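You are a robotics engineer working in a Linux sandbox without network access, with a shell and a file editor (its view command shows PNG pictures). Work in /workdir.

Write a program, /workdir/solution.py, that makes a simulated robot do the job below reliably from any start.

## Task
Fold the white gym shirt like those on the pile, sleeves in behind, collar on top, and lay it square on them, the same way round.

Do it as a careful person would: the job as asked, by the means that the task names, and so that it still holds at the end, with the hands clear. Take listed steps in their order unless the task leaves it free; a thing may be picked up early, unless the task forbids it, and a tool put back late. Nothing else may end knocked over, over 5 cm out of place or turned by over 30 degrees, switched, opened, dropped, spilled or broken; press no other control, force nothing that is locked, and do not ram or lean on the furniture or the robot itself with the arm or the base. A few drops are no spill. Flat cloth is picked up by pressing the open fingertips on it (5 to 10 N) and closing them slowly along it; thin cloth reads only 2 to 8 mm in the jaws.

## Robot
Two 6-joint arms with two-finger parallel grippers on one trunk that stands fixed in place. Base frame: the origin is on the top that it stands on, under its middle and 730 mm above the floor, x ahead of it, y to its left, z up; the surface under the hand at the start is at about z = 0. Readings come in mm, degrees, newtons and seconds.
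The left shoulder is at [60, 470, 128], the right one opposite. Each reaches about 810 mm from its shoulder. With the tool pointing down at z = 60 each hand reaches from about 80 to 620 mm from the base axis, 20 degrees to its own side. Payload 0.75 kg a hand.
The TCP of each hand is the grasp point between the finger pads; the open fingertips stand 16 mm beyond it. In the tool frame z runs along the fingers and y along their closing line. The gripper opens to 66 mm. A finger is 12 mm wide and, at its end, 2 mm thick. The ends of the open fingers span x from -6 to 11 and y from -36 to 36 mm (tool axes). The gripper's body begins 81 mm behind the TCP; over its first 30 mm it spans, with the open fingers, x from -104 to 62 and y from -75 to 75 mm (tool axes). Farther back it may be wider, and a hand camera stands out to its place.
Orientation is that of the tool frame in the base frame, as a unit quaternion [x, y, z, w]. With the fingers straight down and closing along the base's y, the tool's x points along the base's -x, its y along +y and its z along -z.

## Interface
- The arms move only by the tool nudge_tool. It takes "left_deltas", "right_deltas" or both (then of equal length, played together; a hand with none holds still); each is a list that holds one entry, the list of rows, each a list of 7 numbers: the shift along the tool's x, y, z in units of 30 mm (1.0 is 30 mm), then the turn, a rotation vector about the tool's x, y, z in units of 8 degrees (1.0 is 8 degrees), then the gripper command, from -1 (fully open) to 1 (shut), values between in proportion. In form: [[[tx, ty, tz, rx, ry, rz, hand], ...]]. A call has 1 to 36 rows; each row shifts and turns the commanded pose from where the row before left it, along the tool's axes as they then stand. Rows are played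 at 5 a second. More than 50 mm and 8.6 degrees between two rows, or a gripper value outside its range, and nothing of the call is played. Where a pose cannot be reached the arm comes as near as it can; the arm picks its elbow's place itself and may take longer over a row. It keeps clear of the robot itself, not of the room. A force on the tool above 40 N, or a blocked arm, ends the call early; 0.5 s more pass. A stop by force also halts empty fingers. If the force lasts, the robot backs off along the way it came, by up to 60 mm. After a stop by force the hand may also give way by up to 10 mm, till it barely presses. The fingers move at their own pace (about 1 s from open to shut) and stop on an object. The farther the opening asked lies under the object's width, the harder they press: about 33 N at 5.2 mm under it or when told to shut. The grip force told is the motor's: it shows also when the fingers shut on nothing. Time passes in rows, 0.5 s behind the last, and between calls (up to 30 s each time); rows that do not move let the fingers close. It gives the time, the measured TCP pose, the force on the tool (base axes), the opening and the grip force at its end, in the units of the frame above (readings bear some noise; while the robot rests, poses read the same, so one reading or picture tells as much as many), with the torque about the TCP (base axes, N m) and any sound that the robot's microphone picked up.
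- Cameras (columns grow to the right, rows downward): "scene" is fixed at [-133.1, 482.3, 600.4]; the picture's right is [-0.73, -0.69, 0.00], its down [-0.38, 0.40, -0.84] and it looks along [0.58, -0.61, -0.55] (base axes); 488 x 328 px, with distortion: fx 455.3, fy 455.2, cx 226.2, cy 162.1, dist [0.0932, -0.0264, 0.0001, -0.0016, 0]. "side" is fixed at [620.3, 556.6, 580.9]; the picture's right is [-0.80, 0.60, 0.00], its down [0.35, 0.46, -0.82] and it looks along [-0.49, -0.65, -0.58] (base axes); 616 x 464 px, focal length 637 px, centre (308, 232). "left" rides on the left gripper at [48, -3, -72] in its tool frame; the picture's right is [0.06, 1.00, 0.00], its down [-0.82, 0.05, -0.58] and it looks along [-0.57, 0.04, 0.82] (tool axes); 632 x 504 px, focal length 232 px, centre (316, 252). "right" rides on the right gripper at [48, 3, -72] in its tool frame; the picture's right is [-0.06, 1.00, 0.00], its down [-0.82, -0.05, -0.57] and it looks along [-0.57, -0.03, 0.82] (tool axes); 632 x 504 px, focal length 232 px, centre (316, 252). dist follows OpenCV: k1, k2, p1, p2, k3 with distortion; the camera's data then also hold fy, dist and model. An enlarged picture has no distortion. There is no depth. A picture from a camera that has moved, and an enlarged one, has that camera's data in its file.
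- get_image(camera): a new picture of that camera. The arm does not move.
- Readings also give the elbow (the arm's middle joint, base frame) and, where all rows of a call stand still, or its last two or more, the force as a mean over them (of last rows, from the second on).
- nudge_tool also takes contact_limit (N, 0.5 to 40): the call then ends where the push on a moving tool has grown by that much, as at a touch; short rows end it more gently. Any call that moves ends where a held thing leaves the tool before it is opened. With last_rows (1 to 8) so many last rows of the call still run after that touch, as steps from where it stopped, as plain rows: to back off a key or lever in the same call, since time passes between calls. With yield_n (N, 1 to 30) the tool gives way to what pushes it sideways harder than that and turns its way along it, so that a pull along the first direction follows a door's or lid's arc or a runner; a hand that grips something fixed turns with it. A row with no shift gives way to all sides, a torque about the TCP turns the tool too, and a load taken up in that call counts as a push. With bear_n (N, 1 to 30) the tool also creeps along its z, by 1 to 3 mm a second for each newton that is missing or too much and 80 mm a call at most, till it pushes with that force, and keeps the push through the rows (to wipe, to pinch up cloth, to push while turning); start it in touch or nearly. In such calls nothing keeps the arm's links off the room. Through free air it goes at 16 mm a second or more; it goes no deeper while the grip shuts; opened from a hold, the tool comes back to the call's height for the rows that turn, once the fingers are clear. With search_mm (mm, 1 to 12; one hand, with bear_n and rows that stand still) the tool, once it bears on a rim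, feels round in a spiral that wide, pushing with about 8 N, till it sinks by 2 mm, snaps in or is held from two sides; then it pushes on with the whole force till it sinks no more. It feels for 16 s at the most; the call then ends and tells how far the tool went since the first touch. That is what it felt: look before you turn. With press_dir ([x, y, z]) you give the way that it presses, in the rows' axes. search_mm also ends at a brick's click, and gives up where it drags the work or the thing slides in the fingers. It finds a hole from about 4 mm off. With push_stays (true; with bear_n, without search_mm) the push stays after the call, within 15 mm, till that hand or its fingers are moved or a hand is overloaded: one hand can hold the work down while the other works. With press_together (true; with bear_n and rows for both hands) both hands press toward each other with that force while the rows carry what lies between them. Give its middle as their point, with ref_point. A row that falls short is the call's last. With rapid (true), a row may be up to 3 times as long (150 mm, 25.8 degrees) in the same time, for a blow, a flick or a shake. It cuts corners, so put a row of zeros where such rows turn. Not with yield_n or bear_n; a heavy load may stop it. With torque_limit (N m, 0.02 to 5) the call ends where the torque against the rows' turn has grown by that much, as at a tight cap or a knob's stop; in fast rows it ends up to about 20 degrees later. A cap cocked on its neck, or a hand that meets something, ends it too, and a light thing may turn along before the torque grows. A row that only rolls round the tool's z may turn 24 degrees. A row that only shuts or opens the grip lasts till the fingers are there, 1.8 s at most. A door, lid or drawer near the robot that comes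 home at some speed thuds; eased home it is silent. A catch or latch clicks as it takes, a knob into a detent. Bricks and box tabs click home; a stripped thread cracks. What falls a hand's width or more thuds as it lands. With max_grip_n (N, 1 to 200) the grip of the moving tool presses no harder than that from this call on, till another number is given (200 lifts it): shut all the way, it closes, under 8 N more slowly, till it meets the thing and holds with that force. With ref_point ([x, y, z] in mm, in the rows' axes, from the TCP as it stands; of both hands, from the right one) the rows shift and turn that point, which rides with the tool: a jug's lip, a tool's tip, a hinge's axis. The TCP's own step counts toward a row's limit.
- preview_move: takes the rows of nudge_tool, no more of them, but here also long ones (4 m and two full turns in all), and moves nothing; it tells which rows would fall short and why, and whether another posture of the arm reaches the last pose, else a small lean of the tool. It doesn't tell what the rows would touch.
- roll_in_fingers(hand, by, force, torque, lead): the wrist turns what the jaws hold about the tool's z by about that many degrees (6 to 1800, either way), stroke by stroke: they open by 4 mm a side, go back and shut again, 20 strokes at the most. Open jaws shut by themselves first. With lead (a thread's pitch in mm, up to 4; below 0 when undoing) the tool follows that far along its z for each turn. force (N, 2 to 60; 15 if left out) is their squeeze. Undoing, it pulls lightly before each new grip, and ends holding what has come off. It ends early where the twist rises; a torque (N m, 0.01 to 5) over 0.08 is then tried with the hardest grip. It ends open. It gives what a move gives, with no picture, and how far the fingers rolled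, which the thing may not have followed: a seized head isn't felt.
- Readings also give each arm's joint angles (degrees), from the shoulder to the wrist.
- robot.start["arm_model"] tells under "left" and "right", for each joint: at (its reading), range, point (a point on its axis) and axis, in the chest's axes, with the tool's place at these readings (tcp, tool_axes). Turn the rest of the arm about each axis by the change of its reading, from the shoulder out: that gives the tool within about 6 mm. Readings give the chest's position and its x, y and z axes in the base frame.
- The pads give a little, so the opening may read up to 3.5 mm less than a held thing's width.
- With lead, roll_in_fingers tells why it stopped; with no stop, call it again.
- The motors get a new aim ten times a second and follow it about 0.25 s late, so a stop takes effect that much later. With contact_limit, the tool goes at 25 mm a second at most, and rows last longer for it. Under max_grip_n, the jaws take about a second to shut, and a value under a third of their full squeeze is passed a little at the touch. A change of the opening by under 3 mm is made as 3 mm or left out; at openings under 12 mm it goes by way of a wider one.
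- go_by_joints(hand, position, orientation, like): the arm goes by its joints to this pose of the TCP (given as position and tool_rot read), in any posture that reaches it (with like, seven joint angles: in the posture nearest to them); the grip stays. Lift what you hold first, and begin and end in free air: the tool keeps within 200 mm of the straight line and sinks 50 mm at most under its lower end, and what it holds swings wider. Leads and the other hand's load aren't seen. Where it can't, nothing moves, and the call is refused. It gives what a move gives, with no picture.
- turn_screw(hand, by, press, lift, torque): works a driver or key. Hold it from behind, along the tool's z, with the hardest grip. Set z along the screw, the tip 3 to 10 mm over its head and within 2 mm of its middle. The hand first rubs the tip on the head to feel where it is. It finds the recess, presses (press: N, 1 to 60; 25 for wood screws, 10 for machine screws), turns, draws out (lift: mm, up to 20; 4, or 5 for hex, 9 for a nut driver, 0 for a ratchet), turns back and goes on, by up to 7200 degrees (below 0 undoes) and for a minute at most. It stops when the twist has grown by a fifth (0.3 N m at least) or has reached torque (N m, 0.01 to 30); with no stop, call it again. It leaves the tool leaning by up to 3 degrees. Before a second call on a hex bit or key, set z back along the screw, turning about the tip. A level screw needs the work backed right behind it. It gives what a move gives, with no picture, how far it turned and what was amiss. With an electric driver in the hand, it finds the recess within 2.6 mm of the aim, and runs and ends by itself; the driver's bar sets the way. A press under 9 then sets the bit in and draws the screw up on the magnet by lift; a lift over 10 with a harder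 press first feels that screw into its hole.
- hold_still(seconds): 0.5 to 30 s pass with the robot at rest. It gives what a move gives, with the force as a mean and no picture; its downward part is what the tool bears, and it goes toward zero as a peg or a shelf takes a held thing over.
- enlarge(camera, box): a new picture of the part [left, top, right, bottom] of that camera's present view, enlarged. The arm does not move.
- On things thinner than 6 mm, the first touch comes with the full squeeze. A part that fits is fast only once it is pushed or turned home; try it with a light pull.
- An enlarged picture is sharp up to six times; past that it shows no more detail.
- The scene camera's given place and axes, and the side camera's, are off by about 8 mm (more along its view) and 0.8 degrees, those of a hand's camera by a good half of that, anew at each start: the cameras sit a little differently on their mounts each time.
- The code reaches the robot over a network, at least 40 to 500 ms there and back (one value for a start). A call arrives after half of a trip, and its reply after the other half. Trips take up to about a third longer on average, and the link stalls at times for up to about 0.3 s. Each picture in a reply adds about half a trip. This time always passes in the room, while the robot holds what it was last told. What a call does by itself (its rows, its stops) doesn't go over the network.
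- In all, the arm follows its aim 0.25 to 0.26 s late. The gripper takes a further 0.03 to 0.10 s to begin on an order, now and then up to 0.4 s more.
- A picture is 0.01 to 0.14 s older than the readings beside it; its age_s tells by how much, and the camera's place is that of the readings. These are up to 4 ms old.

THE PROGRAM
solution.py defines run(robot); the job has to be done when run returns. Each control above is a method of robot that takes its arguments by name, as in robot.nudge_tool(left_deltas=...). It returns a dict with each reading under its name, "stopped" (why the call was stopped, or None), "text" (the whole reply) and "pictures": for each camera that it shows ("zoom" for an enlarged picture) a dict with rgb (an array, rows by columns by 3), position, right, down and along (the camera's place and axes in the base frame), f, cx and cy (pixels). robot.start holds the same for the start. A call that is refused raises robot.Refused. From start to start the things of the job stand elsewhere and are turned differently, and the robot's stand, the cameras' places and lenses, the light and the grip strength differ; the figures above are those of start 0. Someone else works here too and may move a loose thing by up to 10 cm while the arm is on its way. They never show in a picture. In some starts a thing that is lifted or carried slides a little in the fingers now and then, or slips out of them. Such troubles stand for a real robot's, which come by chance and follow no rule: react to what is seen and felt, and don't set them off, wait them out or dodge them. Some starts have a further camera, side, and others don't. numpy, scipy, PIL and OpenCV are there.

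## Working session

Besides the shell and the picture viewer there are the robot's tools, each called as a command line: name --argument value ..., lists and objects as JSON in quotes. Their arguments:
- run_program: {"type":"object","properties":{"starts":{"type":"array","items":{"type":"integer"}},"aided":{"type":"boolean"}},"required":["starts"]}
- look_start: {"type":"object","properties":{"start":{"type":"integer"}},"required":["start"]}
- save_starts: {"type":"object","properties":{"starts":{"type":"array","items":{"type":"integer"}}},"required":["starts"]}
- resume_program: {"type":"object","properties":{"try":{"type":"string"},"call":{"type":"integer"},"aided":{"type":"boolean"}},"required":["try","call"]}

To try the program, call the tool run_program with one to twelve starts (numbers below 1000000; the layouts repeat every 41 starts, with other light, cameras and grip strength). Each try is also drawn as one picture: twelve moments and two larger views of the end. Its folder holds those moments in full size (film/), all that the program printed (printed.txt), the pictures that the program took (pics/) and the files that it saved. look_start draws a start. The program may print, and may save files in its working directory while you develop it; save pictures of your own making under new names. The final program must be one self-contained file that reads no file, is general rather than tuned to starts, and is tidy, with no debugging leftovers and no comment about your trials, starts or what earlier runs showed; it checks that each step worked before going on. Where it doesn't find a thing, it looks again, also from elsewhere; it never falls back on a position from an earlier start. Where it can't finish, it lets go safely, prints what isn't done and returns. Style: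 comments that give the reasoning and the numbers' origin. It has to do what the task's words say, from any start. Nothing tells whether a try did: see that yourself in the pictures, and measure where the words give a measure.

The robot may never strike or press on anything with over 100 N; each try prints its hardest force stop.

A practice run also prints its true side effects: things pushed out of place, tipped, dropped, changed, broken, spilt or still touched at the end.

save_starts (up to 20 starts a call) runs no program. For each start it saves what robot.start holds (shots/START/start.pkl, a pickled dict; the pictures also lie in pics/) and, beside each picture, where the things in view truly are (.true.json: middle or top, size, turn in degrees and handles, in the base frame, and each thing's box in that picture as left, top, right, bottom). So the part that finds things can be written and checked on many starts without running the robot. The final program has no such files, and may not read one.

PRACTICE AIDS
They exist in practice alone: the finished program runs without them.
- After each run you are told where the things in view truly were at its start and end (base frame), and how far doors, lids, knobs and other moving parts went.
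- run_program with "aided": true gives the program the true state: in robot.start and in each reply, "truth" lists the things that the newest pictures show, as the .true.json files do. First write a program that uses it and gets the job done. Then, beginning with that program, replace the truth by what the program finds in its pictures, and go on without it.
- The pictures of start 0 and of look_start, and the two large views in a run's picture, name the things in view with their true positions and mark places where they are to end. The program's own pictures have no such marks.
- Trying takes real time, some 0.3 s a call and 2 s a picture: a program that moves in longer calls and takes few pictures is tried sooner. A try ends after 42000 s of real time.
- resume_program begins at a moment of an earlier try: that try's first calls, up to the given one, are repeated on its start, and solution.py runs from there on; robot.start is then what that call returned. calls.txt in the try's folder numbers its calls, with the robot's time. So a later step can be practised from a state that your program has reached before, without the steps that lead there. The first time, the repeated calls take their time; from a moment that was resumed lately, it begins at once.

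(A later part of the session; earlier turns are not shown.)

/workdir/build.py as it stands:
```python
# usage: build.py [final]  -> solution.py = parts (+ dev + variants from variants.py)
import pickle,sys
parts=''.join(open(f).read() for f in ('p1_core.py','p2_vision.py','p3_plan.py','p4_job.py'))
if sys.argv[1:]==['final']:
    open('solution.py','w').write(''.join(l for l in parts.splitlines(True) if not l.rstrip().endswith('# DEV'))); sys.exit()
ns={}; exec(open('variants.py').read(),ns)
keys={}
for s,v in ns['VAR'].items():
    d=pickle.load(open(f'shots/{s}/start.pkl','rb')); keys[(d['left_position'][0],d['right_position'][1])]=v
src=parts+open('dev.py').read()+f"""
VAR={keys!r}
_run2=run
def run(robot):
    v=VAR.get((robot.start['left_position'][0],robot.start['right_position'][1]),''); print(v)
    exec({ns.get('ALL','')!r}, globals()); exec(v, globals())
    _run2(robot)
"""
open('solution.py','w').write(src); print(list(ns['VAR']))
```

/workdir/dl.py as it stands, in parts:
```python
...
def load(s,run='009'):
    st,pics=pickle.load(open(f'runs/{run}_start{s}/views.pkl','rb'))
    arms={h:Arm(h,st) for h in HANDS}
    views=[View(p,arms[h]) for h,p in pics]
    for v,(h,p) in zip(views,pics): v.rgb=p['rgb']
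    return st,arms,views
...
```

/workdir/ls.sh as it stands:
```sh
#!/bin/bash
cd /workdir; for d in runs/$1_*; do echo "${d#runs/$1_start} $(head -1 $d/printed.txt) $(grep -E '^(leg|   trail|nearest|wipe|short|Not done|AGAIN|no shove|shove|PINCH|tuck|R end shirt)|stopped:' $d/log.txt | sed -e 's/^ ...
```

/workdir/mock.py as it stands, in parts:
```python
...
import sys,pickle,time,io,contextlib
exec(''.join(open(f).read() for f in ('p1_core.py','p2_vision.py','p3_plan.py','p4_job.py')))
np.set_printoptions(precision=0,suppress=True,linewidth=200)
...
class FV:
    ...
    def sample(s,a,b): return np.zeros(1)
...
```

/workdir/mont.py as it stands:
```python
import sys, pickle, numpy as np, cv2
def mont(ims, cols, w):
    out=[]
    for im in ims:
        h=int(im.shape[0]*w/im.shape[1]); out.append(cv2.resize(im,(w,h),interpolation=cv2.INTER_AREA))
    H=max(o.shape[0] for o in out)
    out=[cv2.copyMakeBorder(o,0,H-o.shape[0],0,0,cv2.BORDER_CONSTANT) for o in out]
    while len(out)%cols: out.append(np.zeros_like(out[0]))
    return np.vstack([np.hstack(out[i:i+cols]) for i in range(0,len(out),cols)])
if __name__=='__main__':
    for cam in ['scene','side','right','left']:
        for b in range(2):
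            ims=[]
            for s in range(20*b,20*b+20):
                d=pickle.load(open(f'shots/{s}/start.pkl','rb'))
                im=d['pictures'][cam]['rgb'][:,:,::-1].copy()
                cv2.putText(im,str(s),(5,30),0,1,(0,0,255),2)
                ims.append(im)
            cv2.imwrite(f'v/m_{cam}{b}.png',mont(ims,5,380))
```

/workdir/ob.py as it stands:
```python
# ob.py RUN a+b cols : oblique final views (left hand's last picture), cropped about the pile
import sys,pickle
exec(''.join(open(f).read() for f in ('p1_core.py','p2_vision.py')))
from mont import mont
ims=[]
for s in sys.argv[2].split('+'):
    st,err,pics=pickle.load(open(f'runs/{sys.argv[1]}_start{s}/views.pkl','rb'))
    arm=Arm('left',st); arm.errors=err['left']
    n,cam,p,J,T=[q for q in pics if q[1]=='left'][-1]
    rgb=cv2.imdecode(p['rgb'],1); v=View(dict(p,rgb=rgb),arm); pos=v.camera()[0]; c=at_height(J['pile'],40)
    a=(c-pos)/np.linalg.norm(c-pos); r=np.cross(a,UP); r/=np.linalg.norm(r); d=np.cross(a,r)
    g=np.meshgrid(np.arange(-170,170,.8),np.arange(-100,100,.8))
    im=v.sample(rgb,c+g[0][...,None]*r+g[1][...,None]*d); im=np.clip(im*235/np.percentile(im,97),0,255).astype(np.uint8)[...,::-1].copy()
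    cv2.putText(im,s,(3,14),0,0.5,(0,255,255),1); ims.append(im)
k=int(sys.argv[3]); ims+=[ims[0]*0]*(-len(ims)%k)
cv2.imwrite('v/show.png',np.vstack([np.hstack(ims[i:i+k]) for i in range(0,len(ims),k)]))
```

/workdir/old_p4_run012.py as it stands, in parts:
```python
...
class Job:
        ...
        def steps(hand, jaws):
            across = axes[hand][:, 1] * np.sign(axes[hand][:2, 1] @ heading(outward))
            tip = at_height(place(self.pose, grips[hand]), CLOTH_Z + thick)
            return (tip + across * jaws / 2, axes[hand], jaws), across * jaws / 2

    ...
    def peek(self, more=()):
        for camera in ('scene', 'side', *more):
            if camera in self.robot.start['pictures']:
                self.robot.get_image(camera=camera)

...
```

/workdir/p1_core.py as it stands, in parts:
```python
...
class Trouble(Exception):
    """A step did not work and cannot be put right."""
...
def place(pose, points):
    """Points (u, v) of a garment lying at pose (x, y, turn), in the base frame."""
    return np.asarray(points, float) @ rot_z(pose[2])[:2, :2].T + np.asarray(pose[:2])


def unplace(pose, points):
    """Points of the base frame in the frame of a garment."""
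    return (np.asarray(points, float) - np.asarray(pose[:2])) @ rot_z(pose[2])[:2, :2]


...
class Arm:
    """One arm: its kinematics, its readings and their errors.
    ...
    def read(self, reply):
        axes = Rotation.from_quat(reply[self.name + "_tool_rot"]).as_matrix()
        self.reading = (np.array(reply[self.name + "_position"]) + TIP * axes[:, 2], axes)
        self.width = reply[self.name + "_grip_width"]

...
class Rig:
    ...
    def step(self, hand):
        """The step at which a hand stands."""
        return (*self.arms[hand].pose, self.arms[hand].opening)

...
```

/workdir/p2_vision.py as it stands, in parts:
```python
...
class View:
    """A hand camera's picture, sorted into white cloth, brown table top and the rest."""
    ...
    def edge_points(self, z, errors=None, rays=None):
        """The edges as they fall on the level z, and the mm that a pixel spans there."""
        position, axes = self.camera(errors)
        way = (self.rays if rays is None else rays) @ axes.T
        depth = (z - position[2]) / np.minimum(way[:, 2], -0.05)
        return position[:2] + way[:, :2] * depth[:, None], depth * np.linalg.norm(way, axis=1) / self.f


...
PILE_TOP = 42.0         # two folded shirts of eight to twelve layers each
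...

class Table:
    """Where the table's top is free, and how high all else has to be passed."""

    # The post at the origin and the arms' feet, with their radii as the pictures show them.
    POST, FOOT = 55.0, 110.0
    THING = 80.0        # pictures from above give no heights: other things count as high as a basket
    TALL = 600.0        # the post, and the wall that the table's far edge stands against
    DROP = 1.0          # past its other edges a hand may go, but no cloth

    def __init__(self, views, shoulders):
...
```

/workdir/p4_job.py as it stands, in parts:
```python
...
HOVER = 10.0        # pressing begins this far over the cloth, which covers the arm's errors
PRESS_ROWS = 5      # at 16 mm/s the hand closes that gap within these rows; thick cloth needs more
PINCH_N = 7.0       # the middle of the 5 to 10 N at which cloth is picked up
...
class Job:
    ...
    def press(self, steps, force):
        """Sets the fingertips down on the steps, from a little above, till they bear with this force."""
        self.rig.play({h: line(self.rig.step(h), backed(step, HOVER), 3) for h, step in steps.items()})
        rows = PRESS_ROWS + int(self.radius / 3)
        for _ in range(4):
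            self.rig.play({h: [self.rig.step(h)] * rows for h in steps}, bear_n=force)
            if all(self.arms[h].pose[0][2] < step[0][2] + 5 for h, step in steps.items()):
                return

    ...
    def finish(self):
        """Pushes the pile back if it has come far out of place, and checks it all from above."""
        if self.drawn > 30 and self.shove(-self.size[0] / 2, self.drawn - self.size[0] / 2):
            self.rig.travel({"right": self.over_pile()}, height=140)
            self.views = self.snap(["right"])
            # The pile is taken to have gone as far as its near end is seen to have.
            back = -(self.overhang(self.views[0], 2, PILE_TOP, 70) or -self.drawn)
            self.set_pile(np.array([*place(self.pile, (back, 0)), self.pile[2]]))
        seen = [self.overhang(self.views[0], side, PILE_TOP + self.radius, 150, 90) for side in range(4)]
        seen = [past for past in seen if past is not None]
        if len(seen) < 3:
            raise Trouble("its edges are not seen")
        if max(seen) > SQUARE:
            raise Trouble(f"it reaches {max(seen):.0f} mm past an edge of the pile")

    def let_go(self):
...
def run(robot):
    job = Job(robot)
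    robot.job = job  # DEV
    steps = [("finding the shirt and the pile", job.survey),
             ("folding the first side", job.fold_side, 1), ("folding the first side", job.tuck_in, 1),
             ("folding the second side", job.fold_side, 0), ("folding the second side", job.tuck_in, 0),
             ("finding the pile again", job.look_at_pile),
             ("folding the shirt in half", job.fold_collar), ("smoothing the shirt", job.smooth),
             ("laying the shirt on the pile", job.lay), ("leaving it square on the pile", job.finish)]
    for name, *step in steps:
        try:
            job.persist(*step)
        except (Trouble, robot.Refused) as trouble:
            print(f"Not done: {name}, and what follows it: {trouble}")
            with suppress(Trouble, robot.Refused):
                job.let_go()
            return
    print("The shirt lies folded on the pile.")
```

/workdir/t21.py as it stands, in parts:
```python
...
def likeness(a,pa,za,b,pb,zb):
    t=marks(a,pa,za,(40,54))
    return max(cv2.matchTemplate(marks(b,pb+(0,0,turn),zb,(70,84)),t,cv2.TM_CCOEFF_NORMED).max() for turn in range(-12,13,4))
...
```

```bash
cd /workdir && cp p4_job.py old_p4_run057.py && cp p2_vision.py old_p2_run057.py && python3 - <<'E'
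s=open('p4_job.py').read()
old="""        rows = PRESS_ROWS + int(self.radius / 3)
"""
new="""        # Friction may leave a hand well above that, and thick cloth has to be pressed flat first.
        gap = max(self.arms[h].pose[0][2] - step[0][2] for h, step in steps.items())
        rows = PRESS_ROWS + int((max(gap - HOVER, 0) + self.radius) / 3)
"""
assert old in s; s=s.replace(old,new)
old="PRESS_ROWS = 5      # at 16 mm/s the hand closes that gap within these rows; thick cloth needs more"
new="PRESS_ROWS = 5      # at 16 mm/s, or 3 mm a row, the hand closes that gap and bears within these rows"
assert old in s; s=s.replace(old,new)
old="""            raise Trouble(f"it reaches {max(seen):.0f} mm past an edge of the pile")
"""
new=old+"""        # A chest that lies flat shows its print as the pile's top shirt did; a crumpled one blurs it.
        alike = likeness((*self.pile_seen, PILE_TOP), (self.views[0], self.pile, PILE_TOP + 2 * self.radius))
        print('alike %.2f' % alike)  # DEV
        if alike < 0.45:
            raise Trouble("its chest does not lie flat like those on the pile")
"""
assert old in s; s=s.replace(old,new)
open('p4_job.py','w').write(s)
s=open('p2_vision.py').read()
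old="""class Table:
"""
new='''def likeness(model, other):
    """How alike, up to 1, the fine dark marks on two folded shirts' chests are; each is (view, pose, height).

    The other may lie up to 30 mm and 12 degrees off its pose."""
    def marks(view, pose, z, more):
        patch = np.stack(np.meshgrid(np.arange(-55 - more, 25 + more, 2.0), np.arange(-54 - more, 54 + more, 2.0)), -1)
        light = view.sample(view.light, np.dstack([place(pose, patch), np.full(patch.shape[:2], z)]))
        return ndimage.gaussian_filter(1 - light / (ndimage.grey_closing(light, 5) + 1e-6), 1.5)

    view, pose, z = other
    return max(cv2.matchTemplate(marks(view, pose + (0, 0, turn), z, 30), marks(*model, 0), cv2.TM_CCOEFF_NORMED).max()
               for turn in range(-12, 13, 4))


'''+old
assert s.count(old)==1; s=s.replace(old,new)
open('p2_vision.py','w').write(s)
E
cat > t23.py <<'E'
import sys,pickle,glob,re
exec(''.join(open(f).read() for f in ('p1_core.py','p2_vision.py')))
for d in sorted(sum((glob.glob(f'runs/{r}*') for r in sys.argv[1:]),[])):
    try: st,err,pics=pickle.load(open(f'{d}/views.pkl','rb'))
    except Exception: continue
    arm=Arm('right',st); arm.errors=err['right']; last=None; bare=None
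    for l in open(d+'/log.txt'):
        m=re.match(r'\s+#(\d+) pic right',l)
        if m: last=int(m.group(1))
        if l.startswith('pile '): bare=(last,np.array(re.findall(r'\[([^\]]*)\]',l)[1].split(),float))
    if bare is None: continue
    def V(n): p=[p for p in pics if p[0]==n][0][2]; return View(dict(p,rgb=cv2.imdecode(p['rgb'],1)),arm)
    n,cam,p,J,T=[p for p in pics if p[1]=='right'][-1]
    print('%.2f'%likeness((V(bare[0]),bare[1],42),(V(n),J['pile'],66)),d[5:])
E
python3 t23.py 042 044 047 054 056 057 | sort -n | head -12; awk 'length>120 && !/# DEV/ {print FILENAME": "FNR": "length}' p[1-4]_*.py; python3 build.py && python3 mock.py 0 | tail -5
```

```text
0.09 054_start593820
0.36 054_start779808
0.43 044_start53579
0.55 042_start73774
0.55 044_start112366
0.56 056_start88074
0.59 042_start335362
0.59 047_start692555
0.60 047_start349936
0.60 047_start613582
0.62 056_start779808
0.63 042_start43057
[]
leg -23 z 108 tw -0 given 0.0
leg -52 z 108 tw -0 given 0.0
leg -81 z 108 tw -0 given 0.0
wipe 5
short -10.0Traceback (most recent call last):
  File "/workdir/mock.py", line 78, in <module>
    print('==',s); b=Bot(pickle.load(open(f'shots/{s}/start.pkl','rb'))); t=time.process_time(); run(b); print('cpu %.1f sim %.0f'%(time.process_time()-t,b.t))
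                                                                                                 ~~~^^^
  File "<string>", line 1562, in run
  File "<string>", line 933, in persist
  File "<string>", line 1536, in finish
  File "<string>", line 625, in likeness
  File "<string>", line 625, in <genexpr>
  File "<string>", line 621, in marks
AttributeError: 'FV' object has no attribute 'light'
```

```bash
cd /workdir && grep -n "top_shift" mock.py; sed -i 's/^\(.*\)top_shift *= *lambda\(.*\)$/\1top_shift=lambda\2\n\1likeness=lambda *a: 1.0/' mock.py; grep -n "top_shift\|likeness" mock.py
```

```text
72:top_shift=lambda *a:0.; Job.trail=lambda *a:0.; Job.survey=survey; Job.snap=lambda self,h:[FV()]; Job.measure=lambda *a:True; Job.dev=lambda *a:None; Job.offsets=lambda s,p,r:{h:np.zeros(2) for h in p}
72:top_shift=lambda *a:0.; Job.trail=lambda *a:0.; Job.survey=survey; Job.snap=lambda self,h:[FV()]; Job.measure=lambda *a:True; Job.dev=lambda *a:None; Job.offsets=lambda s,p,r:{h:np.zeros(2) for h in p}
73:likeness=lambda *a: 1.0
```

```bash
cd /workdir && python3 - <<'E'
s=open('mock.py').read()
s=s.replace("\nlikeness=lambda *a: 1.0","").replace("top_shift=lambda *a:0.;","likeness=lambda *a:1.; top_shift=lambda *a:0.;")
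open('mock.py','w').write(s)
import random
random.seed(5801)
print([41*random.randrange(100,24000)+l for l in (28,31,35,37,38,39,32,34,1,6,20,10)])
E
sed -n 68,80p mock.py; python3 mock.py 0,14 | tail -4; python3 build.py
```

```text
[498424, 962998, 862265, 651240, 382445, 130009, 86952, 814130, 675148, 253345, 635766, 431781]
_sh=Job.shove
def shove(self,a,b): r=_sh(self,a,b); self.sh=b-self.size[0]/2-11; return r
Job.shove=shove; Job.arc_test=lambda *a:None
Job.look_at_pile=lap; Job.overhang=lambda s,v,side,*a:2. if side else -10.; Job.strays=lambda s,k:{}; Job.report=lambda *a:None
likeness=lambda *a:1.; top_shift=lambda *a:0.; Job.trail=lambda *a:0.; Job.survey=survey; Job.snap=lambda self,h:[FV()]; Job.measure=lambda *a:True; Job.dev=lambda *a:None; Job.offsets=lambda s,p,r:{h:np.zeros(2) for h in p}
_pp=plan_path
def plan_path(table,polygon,a,b):
    p=_pp(table,polygon,a,b); print('   room',np.array([table.room(place(q,along_outline(polygon,10))).min() for q in p])[::2]); return p
V=len(sys.argv)>2 and sys.argv[2]=='v'
for s in (map(int,sys.argv[1].split(',')) if len(sys.argv)>1 else range(40)):
    print('==',s); b=Bot(pickle.load(open(f'shots/{s}/start.pkl','rb'))); t=time.process_time(); run(b); print('cpu %.1f sim %.0f'%(time.process_time()-t,b.t))
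short -10.0
alike 1.00
The shirt lies folded on the pile.
cpu 2.3 sim 156
[]
```

run_program --starts '[498424,962998,862265,651240,382445,130009,86952,814130,675148,253345,635766,431781]'

```text
start 498424: the program ran to its end; ended at 188 s after 119 calls; force stops 0; side effects: none; picture: runs/058_start498424/film.png
truly, at the start (base frame, mm): white gym shirt middle [404.0, 129.0, 2.0], its own corners (two of the hem, then the upper outer ends) [[210.0, -80.0, 2.0], [144.0, 247.0, 2.0], [467.0, 399.0, 3.0], [566.0, -95.0, 3.0]], the middle of its top edge [603.0, 169.0, 2.0], 100% lying open; folded gym shirt middle [211.0, -249.0, 31.0], turned -77.0 degrees; folded gym shirt middle [225.0, -248.0, 10.0], turned -79.0 degrees; peg basket middle [362.0, 520.0, 35.0], turned -90.0 degrees
truly, at the end (base frame, mm): white gym shirt middle [207.0, -247.0, 53.0], its own corners (two of the hem, then the upper outer ends) [[287.0, -191.0, 51.0], [296.0, -262.0, 50.0], [223.0, -199.0, 50.0], [256.0, -285.0, 57.0]], the middle of its top edge [318.0, -216.0, 43.0], 28% lying open; folded gym shirt middle [211.0, -249.0, 31.0], turned -77.0 degrees; folded gym shirt middle [225.0, -248.0, 10.0], turned -79.0 degrees; peg basket middle [362.0, 520.0, 35.0], turned -90.0 degrees

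start 962998: the program ran to its end; ended at 165 s after 121 calls; force stops 0; side effects: none; picture: runs/058_start962998/film.png
truly, at the start (base frame, mm): white gym shirt middle [421.0, 177.0, 2.0], its own corners (two of the hem, then the upper outer ends) [[168.0, 45.0, 2.0], [216.0, 375.0, 2.0], [571.0, 411.0, 3.0], [499.0, -89.0, 3.0]], the middle of its top edge [622.0, 148.0, 2.0], 100% lying open; folded gym shirt middle [396.0, -267.0, 31.0], turned -108.0 degrees; folded gym shirt middle [402.0, -277.0, 10.0], turned -110.0 degrees; peg basket middle [362.0, 570.0, 35.0], turned -90.0 degrees
truly, at the end (base frame, mm): white gym shirt middle [386.0, -263.0, 53.0], its own corners (two of the hem, then the upper outer ends) [[484.0, -260.0, 51.0], [453.0, -325.0, 50.0], [442.0, -225.0, 52.0], [407.0, -326.0, 56.0]], the middle of its top edge [491.0, -305.0, 43.0], 27% lying open; folded gym shirt middle [396.0, -267.0, 31.0], turned -108.0 degrees; folded gym shirt middle [402.0, -277.0, 10.0], turned -110.0 degrees; peg basket middle [362.0, 570.0, 35.0], turned -90.0 degrees

start 862265: the program ran to its end; ended at 217 s after 121 calls; force stops 0; side effects: none; picture: runs/058_start862265/film.png
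truly, at the start (base frame, mm): white gym shirt middle [365.0, 84.0, 2.0], its own corners (two of the hem, then the upper outer ends) [[169.0, -123.0, 2.0], [106.0, 204.0, 2.0], [430.0, 354.0, 3.0], [525.0, -142.0, 3.0]], the middle of its top edge [564.0, 123.0, 2.0], 100% lying open; peg basket middle [362.0, 520.0, 35.0], turned -90.0 degrees; folded gym shirt middle [386.0, -349.0, 31.0], turned -83.0 degrees; folded gym shirt middle [400.0, -351.0, 10.0], turned -86.0 degrees
truly, at the end (base frame, mm): white gym shirt middle [372.0, -353.0, 54.0], its own corners (two of the hem, then the upper outer ends) [[451.0, -311.0, 51.0], [446.0, -384.0, 51.0], [396.0, -342.0, 46.0], [411.0, -373.0, 52.0]], the middle of its top edge [487.0, -337.0, 43.0], 28% lying open; folded gym shirt middle [386.0, -349.0, 31.0], turned -83.0 degrees; folded gym shirt middle [400.0, -351.0, 10.0], turned -86.0 degrees

start 651240: the program ran to its end; ended at 157 s after 121 calls; force stops 0; side effects: none; picture: runs/058_start651240/film.png
truly, at the start (base frame, mm): white gym shirt middle [435.0, 48.0, 2.0], its own corners (two of the hem, then the upper outer ends) [[192.0, -101.0, 2.0], [216.0, 231.0, 2.0], [567.0, 292.0, 3.0], [532.0, -211.0, 3.0]], the middle of its top edge [637.0, 34.0, 2.0], 100% lying open; folded gym shirt middle [191.0, -239.0, 31.0], turned -98.0 degrees; folded gym shirt middle [199.0, -254.0, 10.0], turned -101.0 degrees; peg basket middle [362.0, 520.0, 35.0], turned -90.0 degrees
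truly, at the end (base frame, mm): white gym shirt middle [182.0, -234.0, 53.0], its own corners (two of the hem, then the upper outer ends) [[271.0, -230.0, 51.0], [257.0, -297.0, 51.0], [188.0, -226.0, 47.0], [200.0, -282.0, 54.0]], the middle of its top edge [293.0, -258.0, 43.0], 28% lying open; folded gym shirt middle [191.0, -239.0, 31.0], turned -98.0 degrees; folded gym shirt middle [199.0, -254.0, 10.0], turned -101.0 degrees; peg basket middle [362.0, 520.0, 35.0], turned -90.0 degrees

start 382445: the program ran to its end; ended at 165 s after 121 calls; force stops 0; side effects: none; picture: runs/058_start382445/film.png
truly, at the start (base frame, mm): white gym shirt middle [416.0, 43.0, 2.0], its own corners (two of the hem, then the upper outer ends) [[193.0, -134.0, 2.0], [177.0, 199.0, 2.0], [519.0, 301.0, 3.0], [543.0, -203.0, 3.0]], the middle of its top edge [619.0, 53.0, 2.0], 100% lying open; peg basket middle [362.0, 520.0, 35.0], turned -90.0 degrees; folded gym shirt middle [287.0, -295.0, 31.0], turned -95.0 degrees; folded gym shirt middle [297.0, -308.0, 10.0], turned -98.0 degrees
truly, at the end (base frame, mm): white gym shirt middle [280.0, -290.0, 53.0], its own corners (two of the hem, then the upper outer ends) [[367.0, -263.0, 51.0], [356.0, -332.0, 50.0], [311.0, -249.0, 51.0], [311.0, -349.0, 55.0]], the middle of its top edge [396.0, -298.0, 43.0], 28% lying open; folded gym shirt middle [287.0, -294.0, 31.0], turned -95.0 degrees; folded gym shirt middle [297.0, -308.0, 10.0], turned -98.0 degrees; peg basket middle [362.0, 520.0, 35.0], turned -90.0 degrees

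start 130009: the program ran to its end; ended at 201 s after 129 calls; force stops 0; side effects: none; picture: runs/058_start130009/film.png
truly, at the start (base frame, mm): white gym shirt middle [401.0, 69.0, 2.0], its own corners (two of the hem, then the upper outer ends) [[178.0, -109.0, 2.0], [161.0, 224.0, 2.0], [503.0, 327.0, 3.0], [529.0, -177.0, 3.0]], the middle of its top edge [604.0, 80.0, 2.0], 100% lying open; peg basket middle [312.0, 470.0, 35.0], turned -90.0 degrees; folded gym shirt middle [321.0, -321.0, 31.0], turned -92.0 degrees; folded gym shirt middle [331.0, -331.0, 10.0], turned -94.0 degrees
truly, at the end (base frame, mm): white gym shirt middle [316.0, -319.0, 53.0], its own corners (two of the hem, then the upper outer ends) [[401.0, -284.0, 50.0], [389.0, -366.0, 48.0], [319.0, -372.0, 51.0], [355.0, -370.0, 58.0]], the middle of its top edge [439.0, -320.0, 41.0], 29% lying open; folded gym shirt middle [321.0, -321.0, 31.0], turned -92.0 degrees; folded gym shirt middle [331.0, -331.0, 10.0], turned -94.0 degrees; peg basket middle [312.0, 470.0, 35.0], turned -90.0 degrees

start 86952: the program ran to its end; ended at 169 s after 122 calls; force stops 0; side effects: none; picture: runs/058_start86952/film.png
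truly, at the start (base frame, mm): white gym shirt middle [380.0, 185.0, 2.0], its own corners (two of the hem, then the upper outer ends) [[195.0, -33.0, 2.0], [115.0, 290.0, 2.0], [431.0, 457.0, 3.0], [552.0, -33.0, 3.0]], the middle of its top edge [577.0, 233.0, 2.0], 100% lying open; folded gym shirt middle [168.0, -194.0, 31.0], turned -120.0 degrees; folded gym shirt middle [171.0, -202.0, 10.0], turned -122.0 degrees; peg basket middle [312.0, 570.0, 35.0], turned -90.0 degrees
truly, at the end (base frame, mm): white gym shirt middle [161.0, -186.0, 52.0], its own corners (two of the hem, then the upper outer ends) [[255.0, -195.0, 50.0], [218.0, -259.0, 51.0], [200.0, -159.0, 50.0], [181.0, -245.0, 57.0]], the middle of its top edge [253.0, -251.0, 44.0], 29% lying open; folded gym shirt middle [169.0, -200.0, 31.0], turned -119.0 degrees; folded gym shirt middle [172.0, -205.0, 10.0], turned -122.0 degrees; peg basket middle [312.0, 570.0, 35.0], turned -90.0 degrees

start 814130: the program ran to its end; ended at 187 s after 121 calls; force stops 0; side effects: none; picture: runs/058_start814130/film.png
truly, at the start (base frame, mm): white gym shirt middle [378.0, 128.0, 2.0], its own corners (two of the hem, then the upper outer ends) [[140.0, -30.0, 2.0], [153.0, 303.0, 2.0], [503.0, 376.0, 3.0], [483.0, -129.0, 3.0]], the middle of its top edge [581.0, 120.0, 2.0], 100% lying open; folded gym shirt middle [211.0, -167.0, 31.0], turned -68.0 degrees; folded gym shirt middle [224.0, -169.0, 10.0], turned -71.0 degrees; peg basket middle [362.0, 570.0, 35.0], turned -90.0 degrees
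truly, at the end (base frame, mm): white gym shirt middle [202.0, -167.0, 54.0], its own corners (two of the hem, then the upper outer ends) [[273.0, -106.0, 52.0], [295.0, -176.0, 50.0], [221.0, -143.0, 47.0], [240.0, -179.0, 51.0]], the middle of its top edge [304.0, -129.0, 43.0], 28% lying open; folded gym shirt middle [211.0, -167.0, 31.0], turned -68.0 degrees; folded gym shirt middle [224.0, -169.0, 10.0], turned -71.0 degrees; peg basket middle [362.0, 570.0, 35.0], turned -90.0 degrees

start 675148: the program ran to its end; ended at 177 s after 129 calls; force stops 0; side effects: none; picture: runs/058_start675148/film.png
truly, at the start (base frame, mm): white gym shirt middle [416.0, 35.0, 2.0], its own corners (two of the hem, then the upper outer ends) [[214.0, -167.0, 2.0], [161.0, 162.0, 2.0], [488.0, 302.0, 3.0], [570.0, -195.0, 3.0]], the middle of its top edge [616.0, 68.0, 2.0], 100% lying open; folded gym shirt middle [399.0, -407.0, 31.0], turned -75.0 degrees; folded gym shirt middle [413.0, -406.0, 10.0], turned -78.0 degrees; peg basket middle [312.0, 470.0, 35.0], turned -90.0 degrees
truly, at the end (base frame, mm): white gym shirt middle [365.0, -416.0, 55.0], its own corners (two of the hem, then the upper outer ends) [[431.0, -361.0, 50.0], [444.0, -431.0, 52.0], [366.0, -453.0, 56.0], [423.0, -439.0, 67.0]], the middle of its top edge [481.0, -392.0, 43.0], 28% lying open; folded gym shirt middle [374.0, -415.0, 31.0], turned -75.0 degrees; folded gym shirt middle [387.0, -413.0, 10.0], turned -77.0 degrees

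start 253345: the program ran to its end; ended at 204 s after 132 calls; force stops 0; side effects: none; picture: runs/058_start253345/film.png
truly, at the start (base frame, mm): white gym shirt middle [371.0, 56.0, 2.0], its own corners (two of the hem, then the upper outer ends) [[94.0, -13.0, 2.0], [217.0, 296.0, 2.0], [571.0, 248.0, 3.0], [384.0, -221.0, 3.0]], the middle of its top edge [559.0, -19.0, 2.0], 100% lying open; peg basket middle [312.0, 470.0, 35.0], turned -90.0 degrees; folded gym shirt middle [395.0, -409.0, 31.0], turned -76.0 degrees; folded gym shirt middle [408.0, -407.0, 10.0], turned -78.0 degrees
truly, at the end (base frame, mm): white gym shirt middle [356.0, -413.0, 53.0], its own corners (two of the hem, then the upper outer ends) [[413.0, -364.0, 51.0], [434.0, -434.0, 52.0], [385.0, -426.0, 46.0], [413.0, -441.0, 57.0]], the middle of its top edge [476.0, -387.0, 43.0], 30% lying open; folded gym shirt middle [368.0, -415.0, 31.0], turned -76.0 degrees; folded gym shirt middle [381.0, -414.0, 10.0], turned -79.0 degrees

start 635766: the program ran to its end; ended at 176 s after 125 calls; force stops 0; side effects: none; picture: runs/058_start635766/film.png
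truly, at the start (base frame, mm): white gym shirt middle [344.0, 62.0, 2.0], its own corners (two of the hem, then the upper outer ends) [[106.0, -95.0, 2.0], [120.0, 238.0, 2.0], [470.0, 309.0, 3.0], [448.0, -195.0, 3.0]], the middle of its top edge [547.0, 53.0, 2.0], 100% lying open; folded gym shirt middle [274.0, -377.0, 31.0], turned -79.0 degrees; folded gym shirt middle [288.0, -376.0, 10.0], turned -82.0 degrees; peg basket middle [362.0, 520.0, 35.0], turned -90.0 degrees
truly, at the end (base frame, mm): white gym shirt middle [272.0, -377.0, 52.0], its own corners (two of the hem, then the upper outer ends) [[359.0, -322.0, 52.0], [361.0, -404.0, 50.0], [305.0, -319.0, 51.0], [314.0, -421.0, 55.0]], the middle of its top edge [382.0, -357.0, 43.0], 28% lying open; folded gym shirt middle [274.0, -377.0, 31.0], turned -79.0 degrees; folded gym shirt middle [288.0, -376.0, 10.0], turned -82.0 degrees

start 431781: the program ran to its end; ended at 188 s after 121 calls; force stops 0; side effects: none; picture: runs/058_start431781/film.png
truly, at the start (base frame, mm): white gym shirt middle [414.0, 177.0, 2.0], its own corners (two of the hem, then the upper outer ends) [[208.0, -20.0, 2.0], [162.0, 309.0, 2.0], [493.0, 443.0, 3.0], [563.0, -57.0, 3.0]], the middle of its top edge [615.0, 205.0, 2.0], 100% lying open; folded gym shirt middle [238.0, -241.0, 31.0], turned -109.0 degrees; peg basket middle [362.0, 570.0, 35.0], turned -90.0 degrees; folded gym shirt middle [244.0, -250.0, 10.0], turned -112.0 degrees
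truly, at the end (base frame, mm): white gym shirt middle [233.0, -237.0, 53.0], its own corners (two of the hem, then the upper outer ends) [[325.0, -224.0, 50.0], [290.0, -304.0, 52.0], [299.0, -206.0, 52.0], [250.0, -298.0, 62.0]], the middle of its top edge [336.0, -293.0, 43.0], 28% lying open; folded gym shirt middle [237.0, -240.0, 31.0], turned -109.0 degrees; folded gym shirt middle [244.0, -250.0, 10.0], turned -112.0 degrees; peg basket middle [362.0, 570.0, 35.0], turned -90.0 degrees
```

```bash
cd /workdir && ./ls.sh 058 && grep -h alike runs/058_*/log.txt | paste -sd' '; python3 fv.py 058 4; cp v/show.png v/a.png; python3 ob.py 058 $(ls -d runs/058_* | sed 's/.*start//' | paste -sd+) 3
```

```text
130009  3 4.2|2.8 3.2|0 2.8|3.5|4|0 0|-4|t13 6 1|-1|t8 5 1|-1|-1|0|0|1|2|wipe 5|short 9.9|
253345  2.4 3|2.9 3.6|4.2 4.2|shove 119.8 93.2 20 -1|4|0 0|-5|t-10 2 0.9|-3|t-8 0 0.9|-2|-2|-1|-1|0|2|wipe 5|short 9.4|
382445  2.3 3.1|2.7 4.3|4.3 3.5|3.5|0 0|-2|t-1 -3 1|0|t1 -2 0.9|1|1|2|1|3|3|wipe 5|short 4.1|
431781  2.8 4.3|2.8 3.4|3.1 3.7|3.1|0 0|-3|t-18 -2 0.8|-1|t-18 -2 0.7|-2|-1|-1|1|3|4|wipe 5|short 4.3|
498424  2.8 3.2|3 3.7|2.5 2.8|4.6|0 0|-2|t8 3 0.8|0|t2 3 0.9|0|1|1|2|3|wipe 5|short 5.9|
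635766  2.5 4.9|3.4 4.1|2 3.6|4.5|-12 0|-3|t-4 2 0.9|-2|t-4 1 0.9|-1|-1|0|-1|1|1|wipe 3|short 5.2|
651240  2.7 2.7|3.5 3.1|2 3.1|3.1|0 0|-4|t4 2 1|-2|t-3 1 0.9|-2|-1|0|-1|1|2|wipe 5|short 1.1|
675148  2.6 3.7|3.5 3.7|4.4 3.7|shove 119.7 95.4 20 -1|3.5|0 0|-4|t-19 1 0.8|-2|t-14 0 0.8|-2|-1|-1|-1|1|2|wipe 5|short 6|
814130  2.5 4|4.2 4.4|3.6 3.6|4.2|0 0|-4|t4 -2 0.9|-3|t7 2 0.9|-2|-2|-1|-1|0|2|wipe 5|short -0.8|
862265  3.2 3.4|3.2 3|2.8 3|3.6|0 0|-4|t-9 -1 1|-3|t-8 -2 0.9|-2|-1|-2|0|1|3|wipe 5|short -1.3|
86952  2.8 4|3.4 3.7|2.2 4.3|3.7|0 0|-2|t-1 0 0.8|-1|t-0 -0 0.9|0|0|1|0|2|4|wipe 3|short -6.1|
962998  3.1 3.7|3.7 2.7|3.4 3.4|3.7|0 0|-3|t-6 0 0.9|-2|t-7 -0 0.8|-1|-1|-1|-1|1|2|wipe 5|short -3.1|
alike 0.63 alike 0.70 alike 0.68 alike 0.62 alike 0.64 alike 0.70 alike 0.75 alike 0.65 alike 0.74 alike 0.70 alike 0.69 alike 0.69
```

View /workdir/v/a.png

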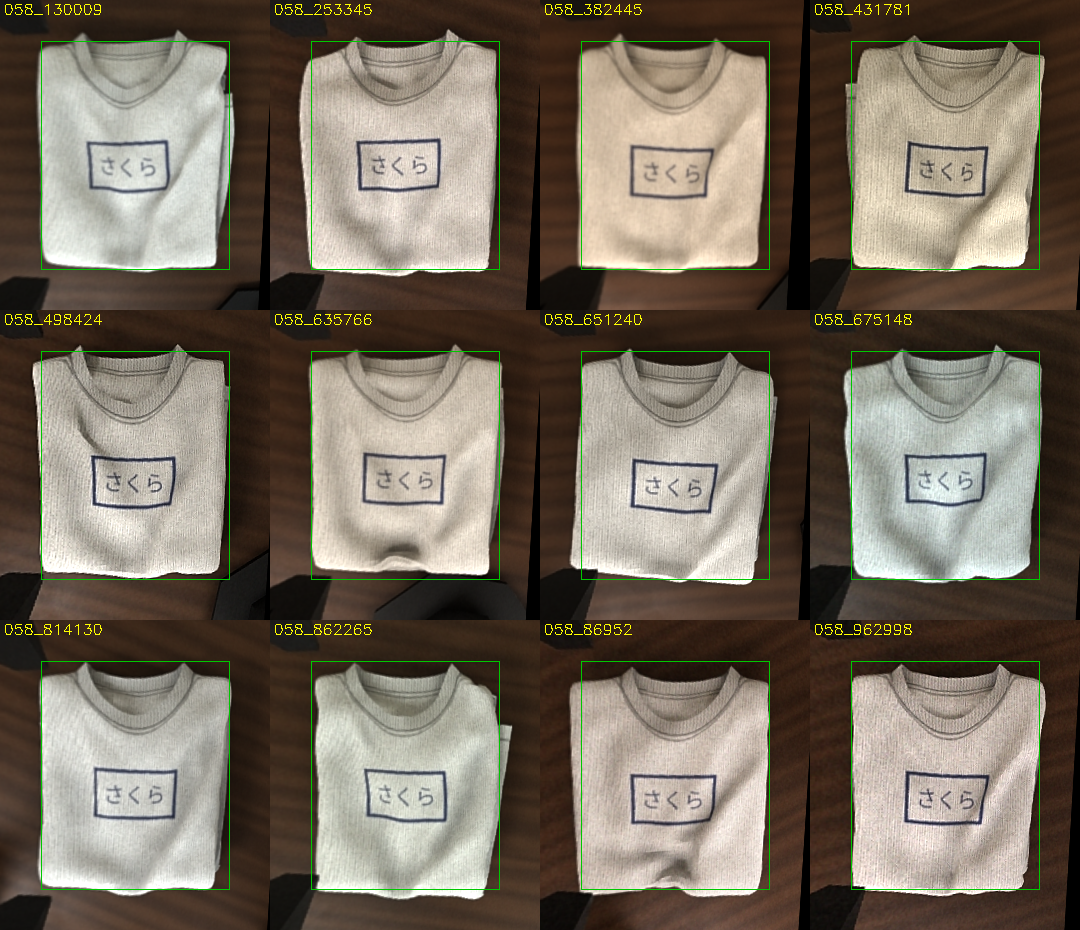

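View /workdir/v/show.png

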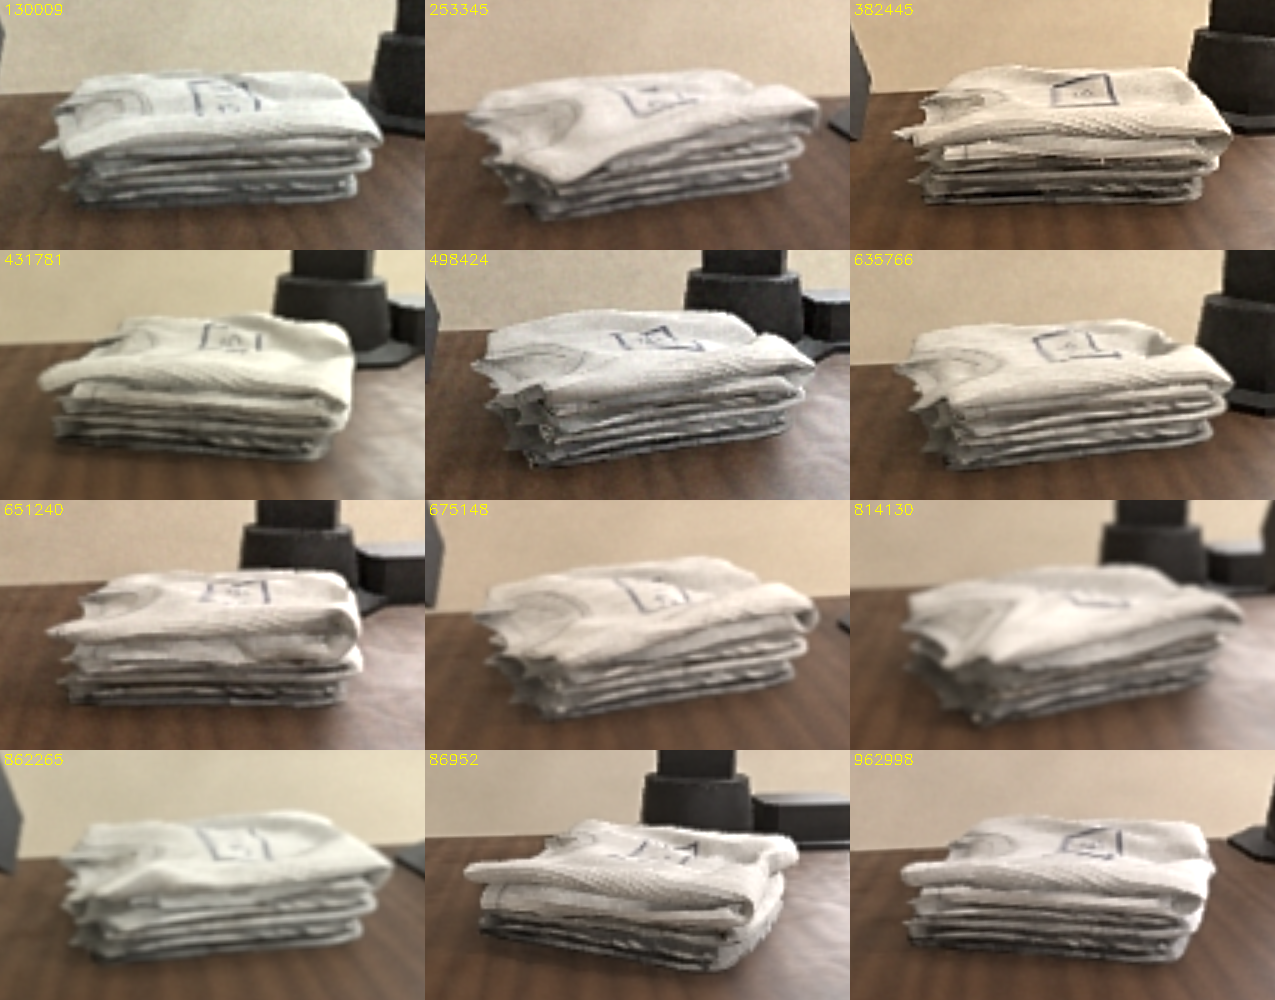

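```bash
cd /workdir && cat fv.py; cat > t24.py <<'E'
# silhouette of the final top view: how far the hem zone reaches past the line fold corner - shoulder
import sys,pickle,glob,re
exec(''.join(open(f).read() for f in ('p1_core.py','p2_vision.py')))
R=[]
for d in sorted(sum((glob.glob(f'runs/{r}*') for r in sys.argv[1:]),[])):
    try: st,err,pics=pickle.load(open(f'{d}/views.pkl','rb'))
    except Exception: continue
    if 'Not done' in open(d+'/log.txt').read(): continue
    arm=Arm('right',st); arm.errors=err['right']
    n,cam,p,J,T=[p for p in pics if p[1]=='right'][-1]; v=View(dict(p,rgb=cv2.imdecode(p['rgb'],1)),arm)
    P=unplace(J['pile'],v.edge_points(50.)[0]); P=P[(abs(P[:,0])<130)&(abs(P[:,1])<140)&(abs(P[:,1])>62)]
    out=[]
    for s in (1,-1):
        Q=P[P[:,1]*s>0]*(1,s)
        def at(a,b,pc):
            q=Q[(Q[:,0]>a)&(Q[:,0]<b),1]; return np.percentile(q,pc) if len(q) else np.nan
        f,h,sh=at(-95,-70,50),at(15,72,95),at(78,95,60)
        out+=[f,h,sh,h-np.interp(50,(-82,86),(f,sh))]
    ms=[l for l in open(d+'/log.txt') if l.startswith('measure') and l.count('[')==2]
    x=np.array(re.findall(r'\[([^\]]*)\]',ms[-1])[1].split(),float)[5:]
    R.append(out+list(x)); print(d[5:].ljust(18),'L fold/hem/sh %3.0f %3.0f %3.0f peek %3.0f | R %3.0f %3.0f %3.0f peek %3.0f'%tuple(out),' sides',x)
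R=np.array(R); np.set_printoptions(precision=1,suppress=True,linewidth=150)
print(np.nanmean(R,0)); print(np.nanstd(R,0)); np.save('v/peek.npy',R)
E
python3 t24.py 047 054 056 057 058
```

```text
# fv.py RUN [cols] : final top views (last right picture) of all starts of a run, about the pile as last known
import sys,pickle,glob
exec(''.join(open(f).read() for f in ('p1_core.py','p2_vision.py')))
from mont import mont
ims=[]
for d in sorted(sum((glob.glob(f'runs/{r}*') for r in sys.argv[1].split('+')),[])):
    try: st,err,pics=pickle.load(open(f'{d}/views.pkl','rb'))
    except Exception: continue
    arm=Arm('right',st if 'arm_model' in st and 'right' in st['pictures'] else pickle.load(open(f"shots/{d.split('start')[1]}/start.pkl",'rb'))); arm.errors=err['right']
    n,cam,p,J,T=[p for p in pics if p[1]=='right'][-1]
    rgb=cv2.imdecode(p['rgb'],1); v=View(dict(p,rgb=rgb),arm)
    g=np.stack(np.meshgrid(np.arange(155,-155,-1.),np.arange(135,-135,-1.),indexing='ij'),-1)
    im=v.sample(rgb,np.dstack([place(J['pile'],g),np.full(g.shape[:2],56)]))
    im=np.clip(im*235./np.percentile(im,97),0,255)/255; im=(255*im**1.4).astype(np.uint8)[...,::-1].copy()
    cv2.rectangle(im,(135-94,155-114),(135+94,155+114),(0,200,0),1); cv2.putText(im,d[5:].replace('start',''),(3,14),0,0.5,(0,255,255),1); ims.append(im)
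cv2.imwrite('v/show.png',mont(ims,int(sys.argv[2]) if len(sys.argv)>2 else 6,270))
047_start349936    L fold/hem/sh  94 108 110 peek   2 | R  85  90  88 peek   3  sides [ 93.6  87.8 102.5  94.9]
047_start465544    L fold/hem/sh  99 107 107 peek   1 | R  84  91  89 peek   4  sides [97.2 90.6 96.4 89.8]
047_start476792    L fold/hem/sh  94  97  97 peek  -0 | R  85 105 100 peek   8  sides [ 88.6  90.3 101.3  96.9]
047_start523431    L fold/hem/sh  98  96  95 peek   1 | R  83 106  97 peek  11  sides [91.5 85.2 94.  91.7]
047_start531311    L fold/hem/sh  98  92  87 peek   2 | R  86 106 102 peek   7  sides [101.1  83.8  96.3  92.4]
047_start582045    L fold/hem/sh  92 101  94 peek   7 | R  84  93  93 peek   1  sides [ 87.9  84.2 101.1  91.5]
047_start613582    L fold/hem/sh  99 101  97 peek   3 | R  85 106  99 peek  10  sides [ 91.4  91.7 100.   91.4]
047_start692555    L fold/hem/sh  92  94  92 peek   2 | R  88 100  97 peek   5  sides [ 89.1  81.4  92.5 101.3]
047_start747893    L fold/hem/sh 103 104  97 peek   6 | R  84 107 108 peek   4  sides [87.9 89.8 98.8 99.3]
047_start770944    L fold/hem/sh 101 108  93 peek  14 | R  84 103 104 peek   3  sides [94.6 86.1 86.1 96.3]
047_start831077    L fold/hem/sh  92  98  95 peek   4 | R  88  98  98 peek   2  sides [93.1 84.1 96.5 97.5]
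047_start88074     L fold/hem/sh  96 107 107 peek   3 | R  89  97  93 peek   4  sides [102.1  88.7 105.1  94.9]
054_start188796    L fold/hem/sh 110 112 110 peek   2 | R  87 102  92 peek  11  sides [106.9  91.9 115.1  93.5]
054_start298336    L fold/hem/sh  99 103 102 peek   1 | R  84  98  95 peek   5  sides [91.8 86.8 98.7 93.4]
054_start404376    L fold/hem/sh  95 101 103 peek  -0 | R  90 114 100 peek  15  sides [95.4 92.2 96.8 94.8]
054_start447529    L fold/hem/sh  96 102  99 peek   3 | R  85  98 101 peek   0  sides [95.1 94.7 80.2 95.3]
054_start515160    L fold/hem/sh nan  94  93 peek nan | R  87 108  97 peek  13  sides [ 93.5  91.5 100.5  91.2]
054_start517430    L fold/hem/sh  97 100 101 peek   0 | R  84  96  99 peek   0  sides [97.6 91.3 94.8 94.4]
054_start603935    L fold/hem/sh  93  95  98 peek  -2 | R  84 107  98 peek  12  sides [ 93.1  92.4 100.5  88.2]
054_start653028    L fold/hem/sh  99 105  96 peek   8 | R  84  90  93 peek  -1  sides [92.2 89.3 97.6 94.8]
054_start659094    L fold/hem/sh  98  99  94 peek   4 | R  84 105 104 peek   5  sides [95.8 92.  93.5 89.3]
054_start751172    L fold/hem/sh 106 111 107 peek   4 | R  90  98  96 peek   3  sides [102.5  90.3 112.1 100.2]
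054_start779808    L fold/hem/sh  85  89  88 peek   2 | R  87 102  92 peek  11  sides [96.8 90.6 91.7 85.9]
056_start188796    L fold/hem/sh  99 104 101 peek   4 | R  86 102  93 peek  11  sides [ 99.2  78.2 102.2  93.5]
056_start298336    L fold/hem/sh  94  97  93 peek   3 | R  85 100 103 peek   0  sides [85.4 84.6 98.8 95.1]
056_start404376    L fold/hem/sh  91  99  91 peek   8 | R  86  96  87 peek   9  sides [92.1 85.3 92.5 86.1]
056_start447529    L fold/hem/sh  96  98  93 peek   5 | R  85 102 102 peek   4  sides [91.6 87.1 99.5 93.2]
056_start593820    L fold/hem/sh 102 106 101 peek   5 | R  85  97  94 peek   5  sides [89.3 91.5 96.9 95.4]
056_start603935    L fold/hem/sh  92  93  91 peek   1 | R  89 102 103 peek   2  sides [ 86.5  85.2 103.9  91.3]
056_start653028    L fold/hem/sh  99  99  98 peek   1 | R  84  95  94 peek   3  sides [93.3 84.5 97.  95.4]
056_start747893    L fold/hem/sh 100 105 103 peek   3 | R  85 101 100 peek   5  sides [87.3 92.  99.5 95.8]
056_start751172    L fold/hem/sh 100 106 100 peek   6 | R  85  92  86 peek   7  sides [97.  85.  92.4 88.9]
056_start770944    L fold/hem/sh  99 105 101 peek   4 | R  84  91  93 peek   0  sides [92.  88.  95.8 94.3]
056_start779808    L fold/hem/sh  92 109  90 peek  18 | R  87  91  87 peek   4  sides [ 95.   81.1 102.2  83.2]
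056_start88074     L fold/hem/sh  95 102 101 peek   3 | R  85  98  97 peek   4  sides [93.7 90.1 96.3 96.4]
057_start109939    L fold/hem/sh  95  96  88 peek   7 | R  84  95  96 peek   2  sides [87.2 85.  97.2 93.4]
057_start259873    L fold/hem/sh 100 105 101 peek   4 | R  84  94  92 peek   3  sides [94.2 93.4 94.9 94.1]
057_start277802    L fold/hem/sh  99 101 100 peek   2 | R  86 104  95 peek  11  sides [ 90.2  88.8 103.9  97. ]
057_start460192    L fold/hem/sh  92  98  97 peek   1 | R  84  96  93 peek   5  sides [86.4 82.9 99.4 95.5]
057_start475216    L fold/hem/sh  98 101 103 peek  -1 | R  84  96  95 peek   3  sides [91.9 85.3 96.6 95.4]
057_start704475    L fold/hem/sh  97 100  98 peek   2 | R  84  98  92 peek   8  sides [86.6 86.2 98.5 92. ]
057_start724657    L fold/hem/sh  93  94  95 peek  -1 | R  85 102  92 peek  12  sides [90.4 92.9 95.  82.3]
057_start772977    L fold/hem/sh  96  96  94 peek   1 | R  84 101  99 peek   5  sides [ 92.1  91.4 102.8  90. ]
057_start776212    L fold/hem/sh  92 105 103 peek   5 | R  84  94  84 peek  10  sides [ 88.7  86.  104.4  81.7]
057_start877976    L fold/hem/sh 100  99  89 peek   7 | R  84  98 101 peek   0  sides [97.3 84.6 95.8 90.4]
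057_start881229    L fold/hem/sh  98  99  95 peek   4 | R  84  95  94 peek   3  sides [ 90.1  89.5 104.6  96.4]
057_start967540    L fold/hem/sh  99 103 101 peek   2 | R  87  98  93 peek   6  sides [100.3  86.2  98.8  91.9]
058_start130009    L fold/hem/sh  97 101 100 peek   2 | R  83 100  92 peek  10  sides [93.1 88.4 98.5 89.1]
058_start253345    L fold/hem/sh 101 109 104 peek   6 | R  86  93  92 peek   2  sides [99.7 91.  94.1 99.2]
058_start382445    L fold/hem/sh  99 101  99 peek   2 | R  84  93  92 peek   2  sides [ 88.2  91.1 104.2  91.6]
058_start431781    L fold/hem/sh  96 102  90 peek  11 | R  84  97 100 peek   1  sides [93.6 85.3 98.6 94. ]
058_start498424    L fold/hem/sh  97 102 105 peek  -1 | R  86  94  90 peek   5  sides [ 83.6  89.9 103.   94.5]
058_start635766    L fold/hem/sh  96  97  98 peek  -1 | R  85 101  97 peek   6  sides [ 90.7  86.  101.8  93.7]
058_start651240    L fold/hem/sh 106 100  96 peek   2 | R  83 103  98 peek   8  sides [95.2 89.2 97.3 95.8]
058_start675148    L fold/hem/sh  96 103 104 peek   1 | R  86  98  97 peek   3  sides [ 87.3  87.6 102.1 104.1]
058_start814130    L fold/hem/sh  99  98  98 peek  -1 | R  86  96  97 peek   1  sides [86.5 91.  90.9 93. ]
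058_start862265    L fold/hem/sh  92  93  93 peek  -0 | R  87 108  84 peek  23  sides [ 86.   87.5 105.3  86.7]
058_start86952     L fold/hem/sh 101 108 107 peek   2 | R  88  95  94 peek   2  sides [93.9 86.8 98.8 97.4]
058_start962998    L fold/hem/sh  95  96  96 peek  -0 | R  84 101 101 peek   4  sides [92.2 88.1 95.1 92.6]
[ 97.  100.9  98.    3.2  85.3  98.9  95.5   5.6  92.7  88.   98.5  93.2]
[4.1 5.  5.6 3.6 1.6 5.2 5.1 4.5 4.7 3.4 5.4 4.3]
```

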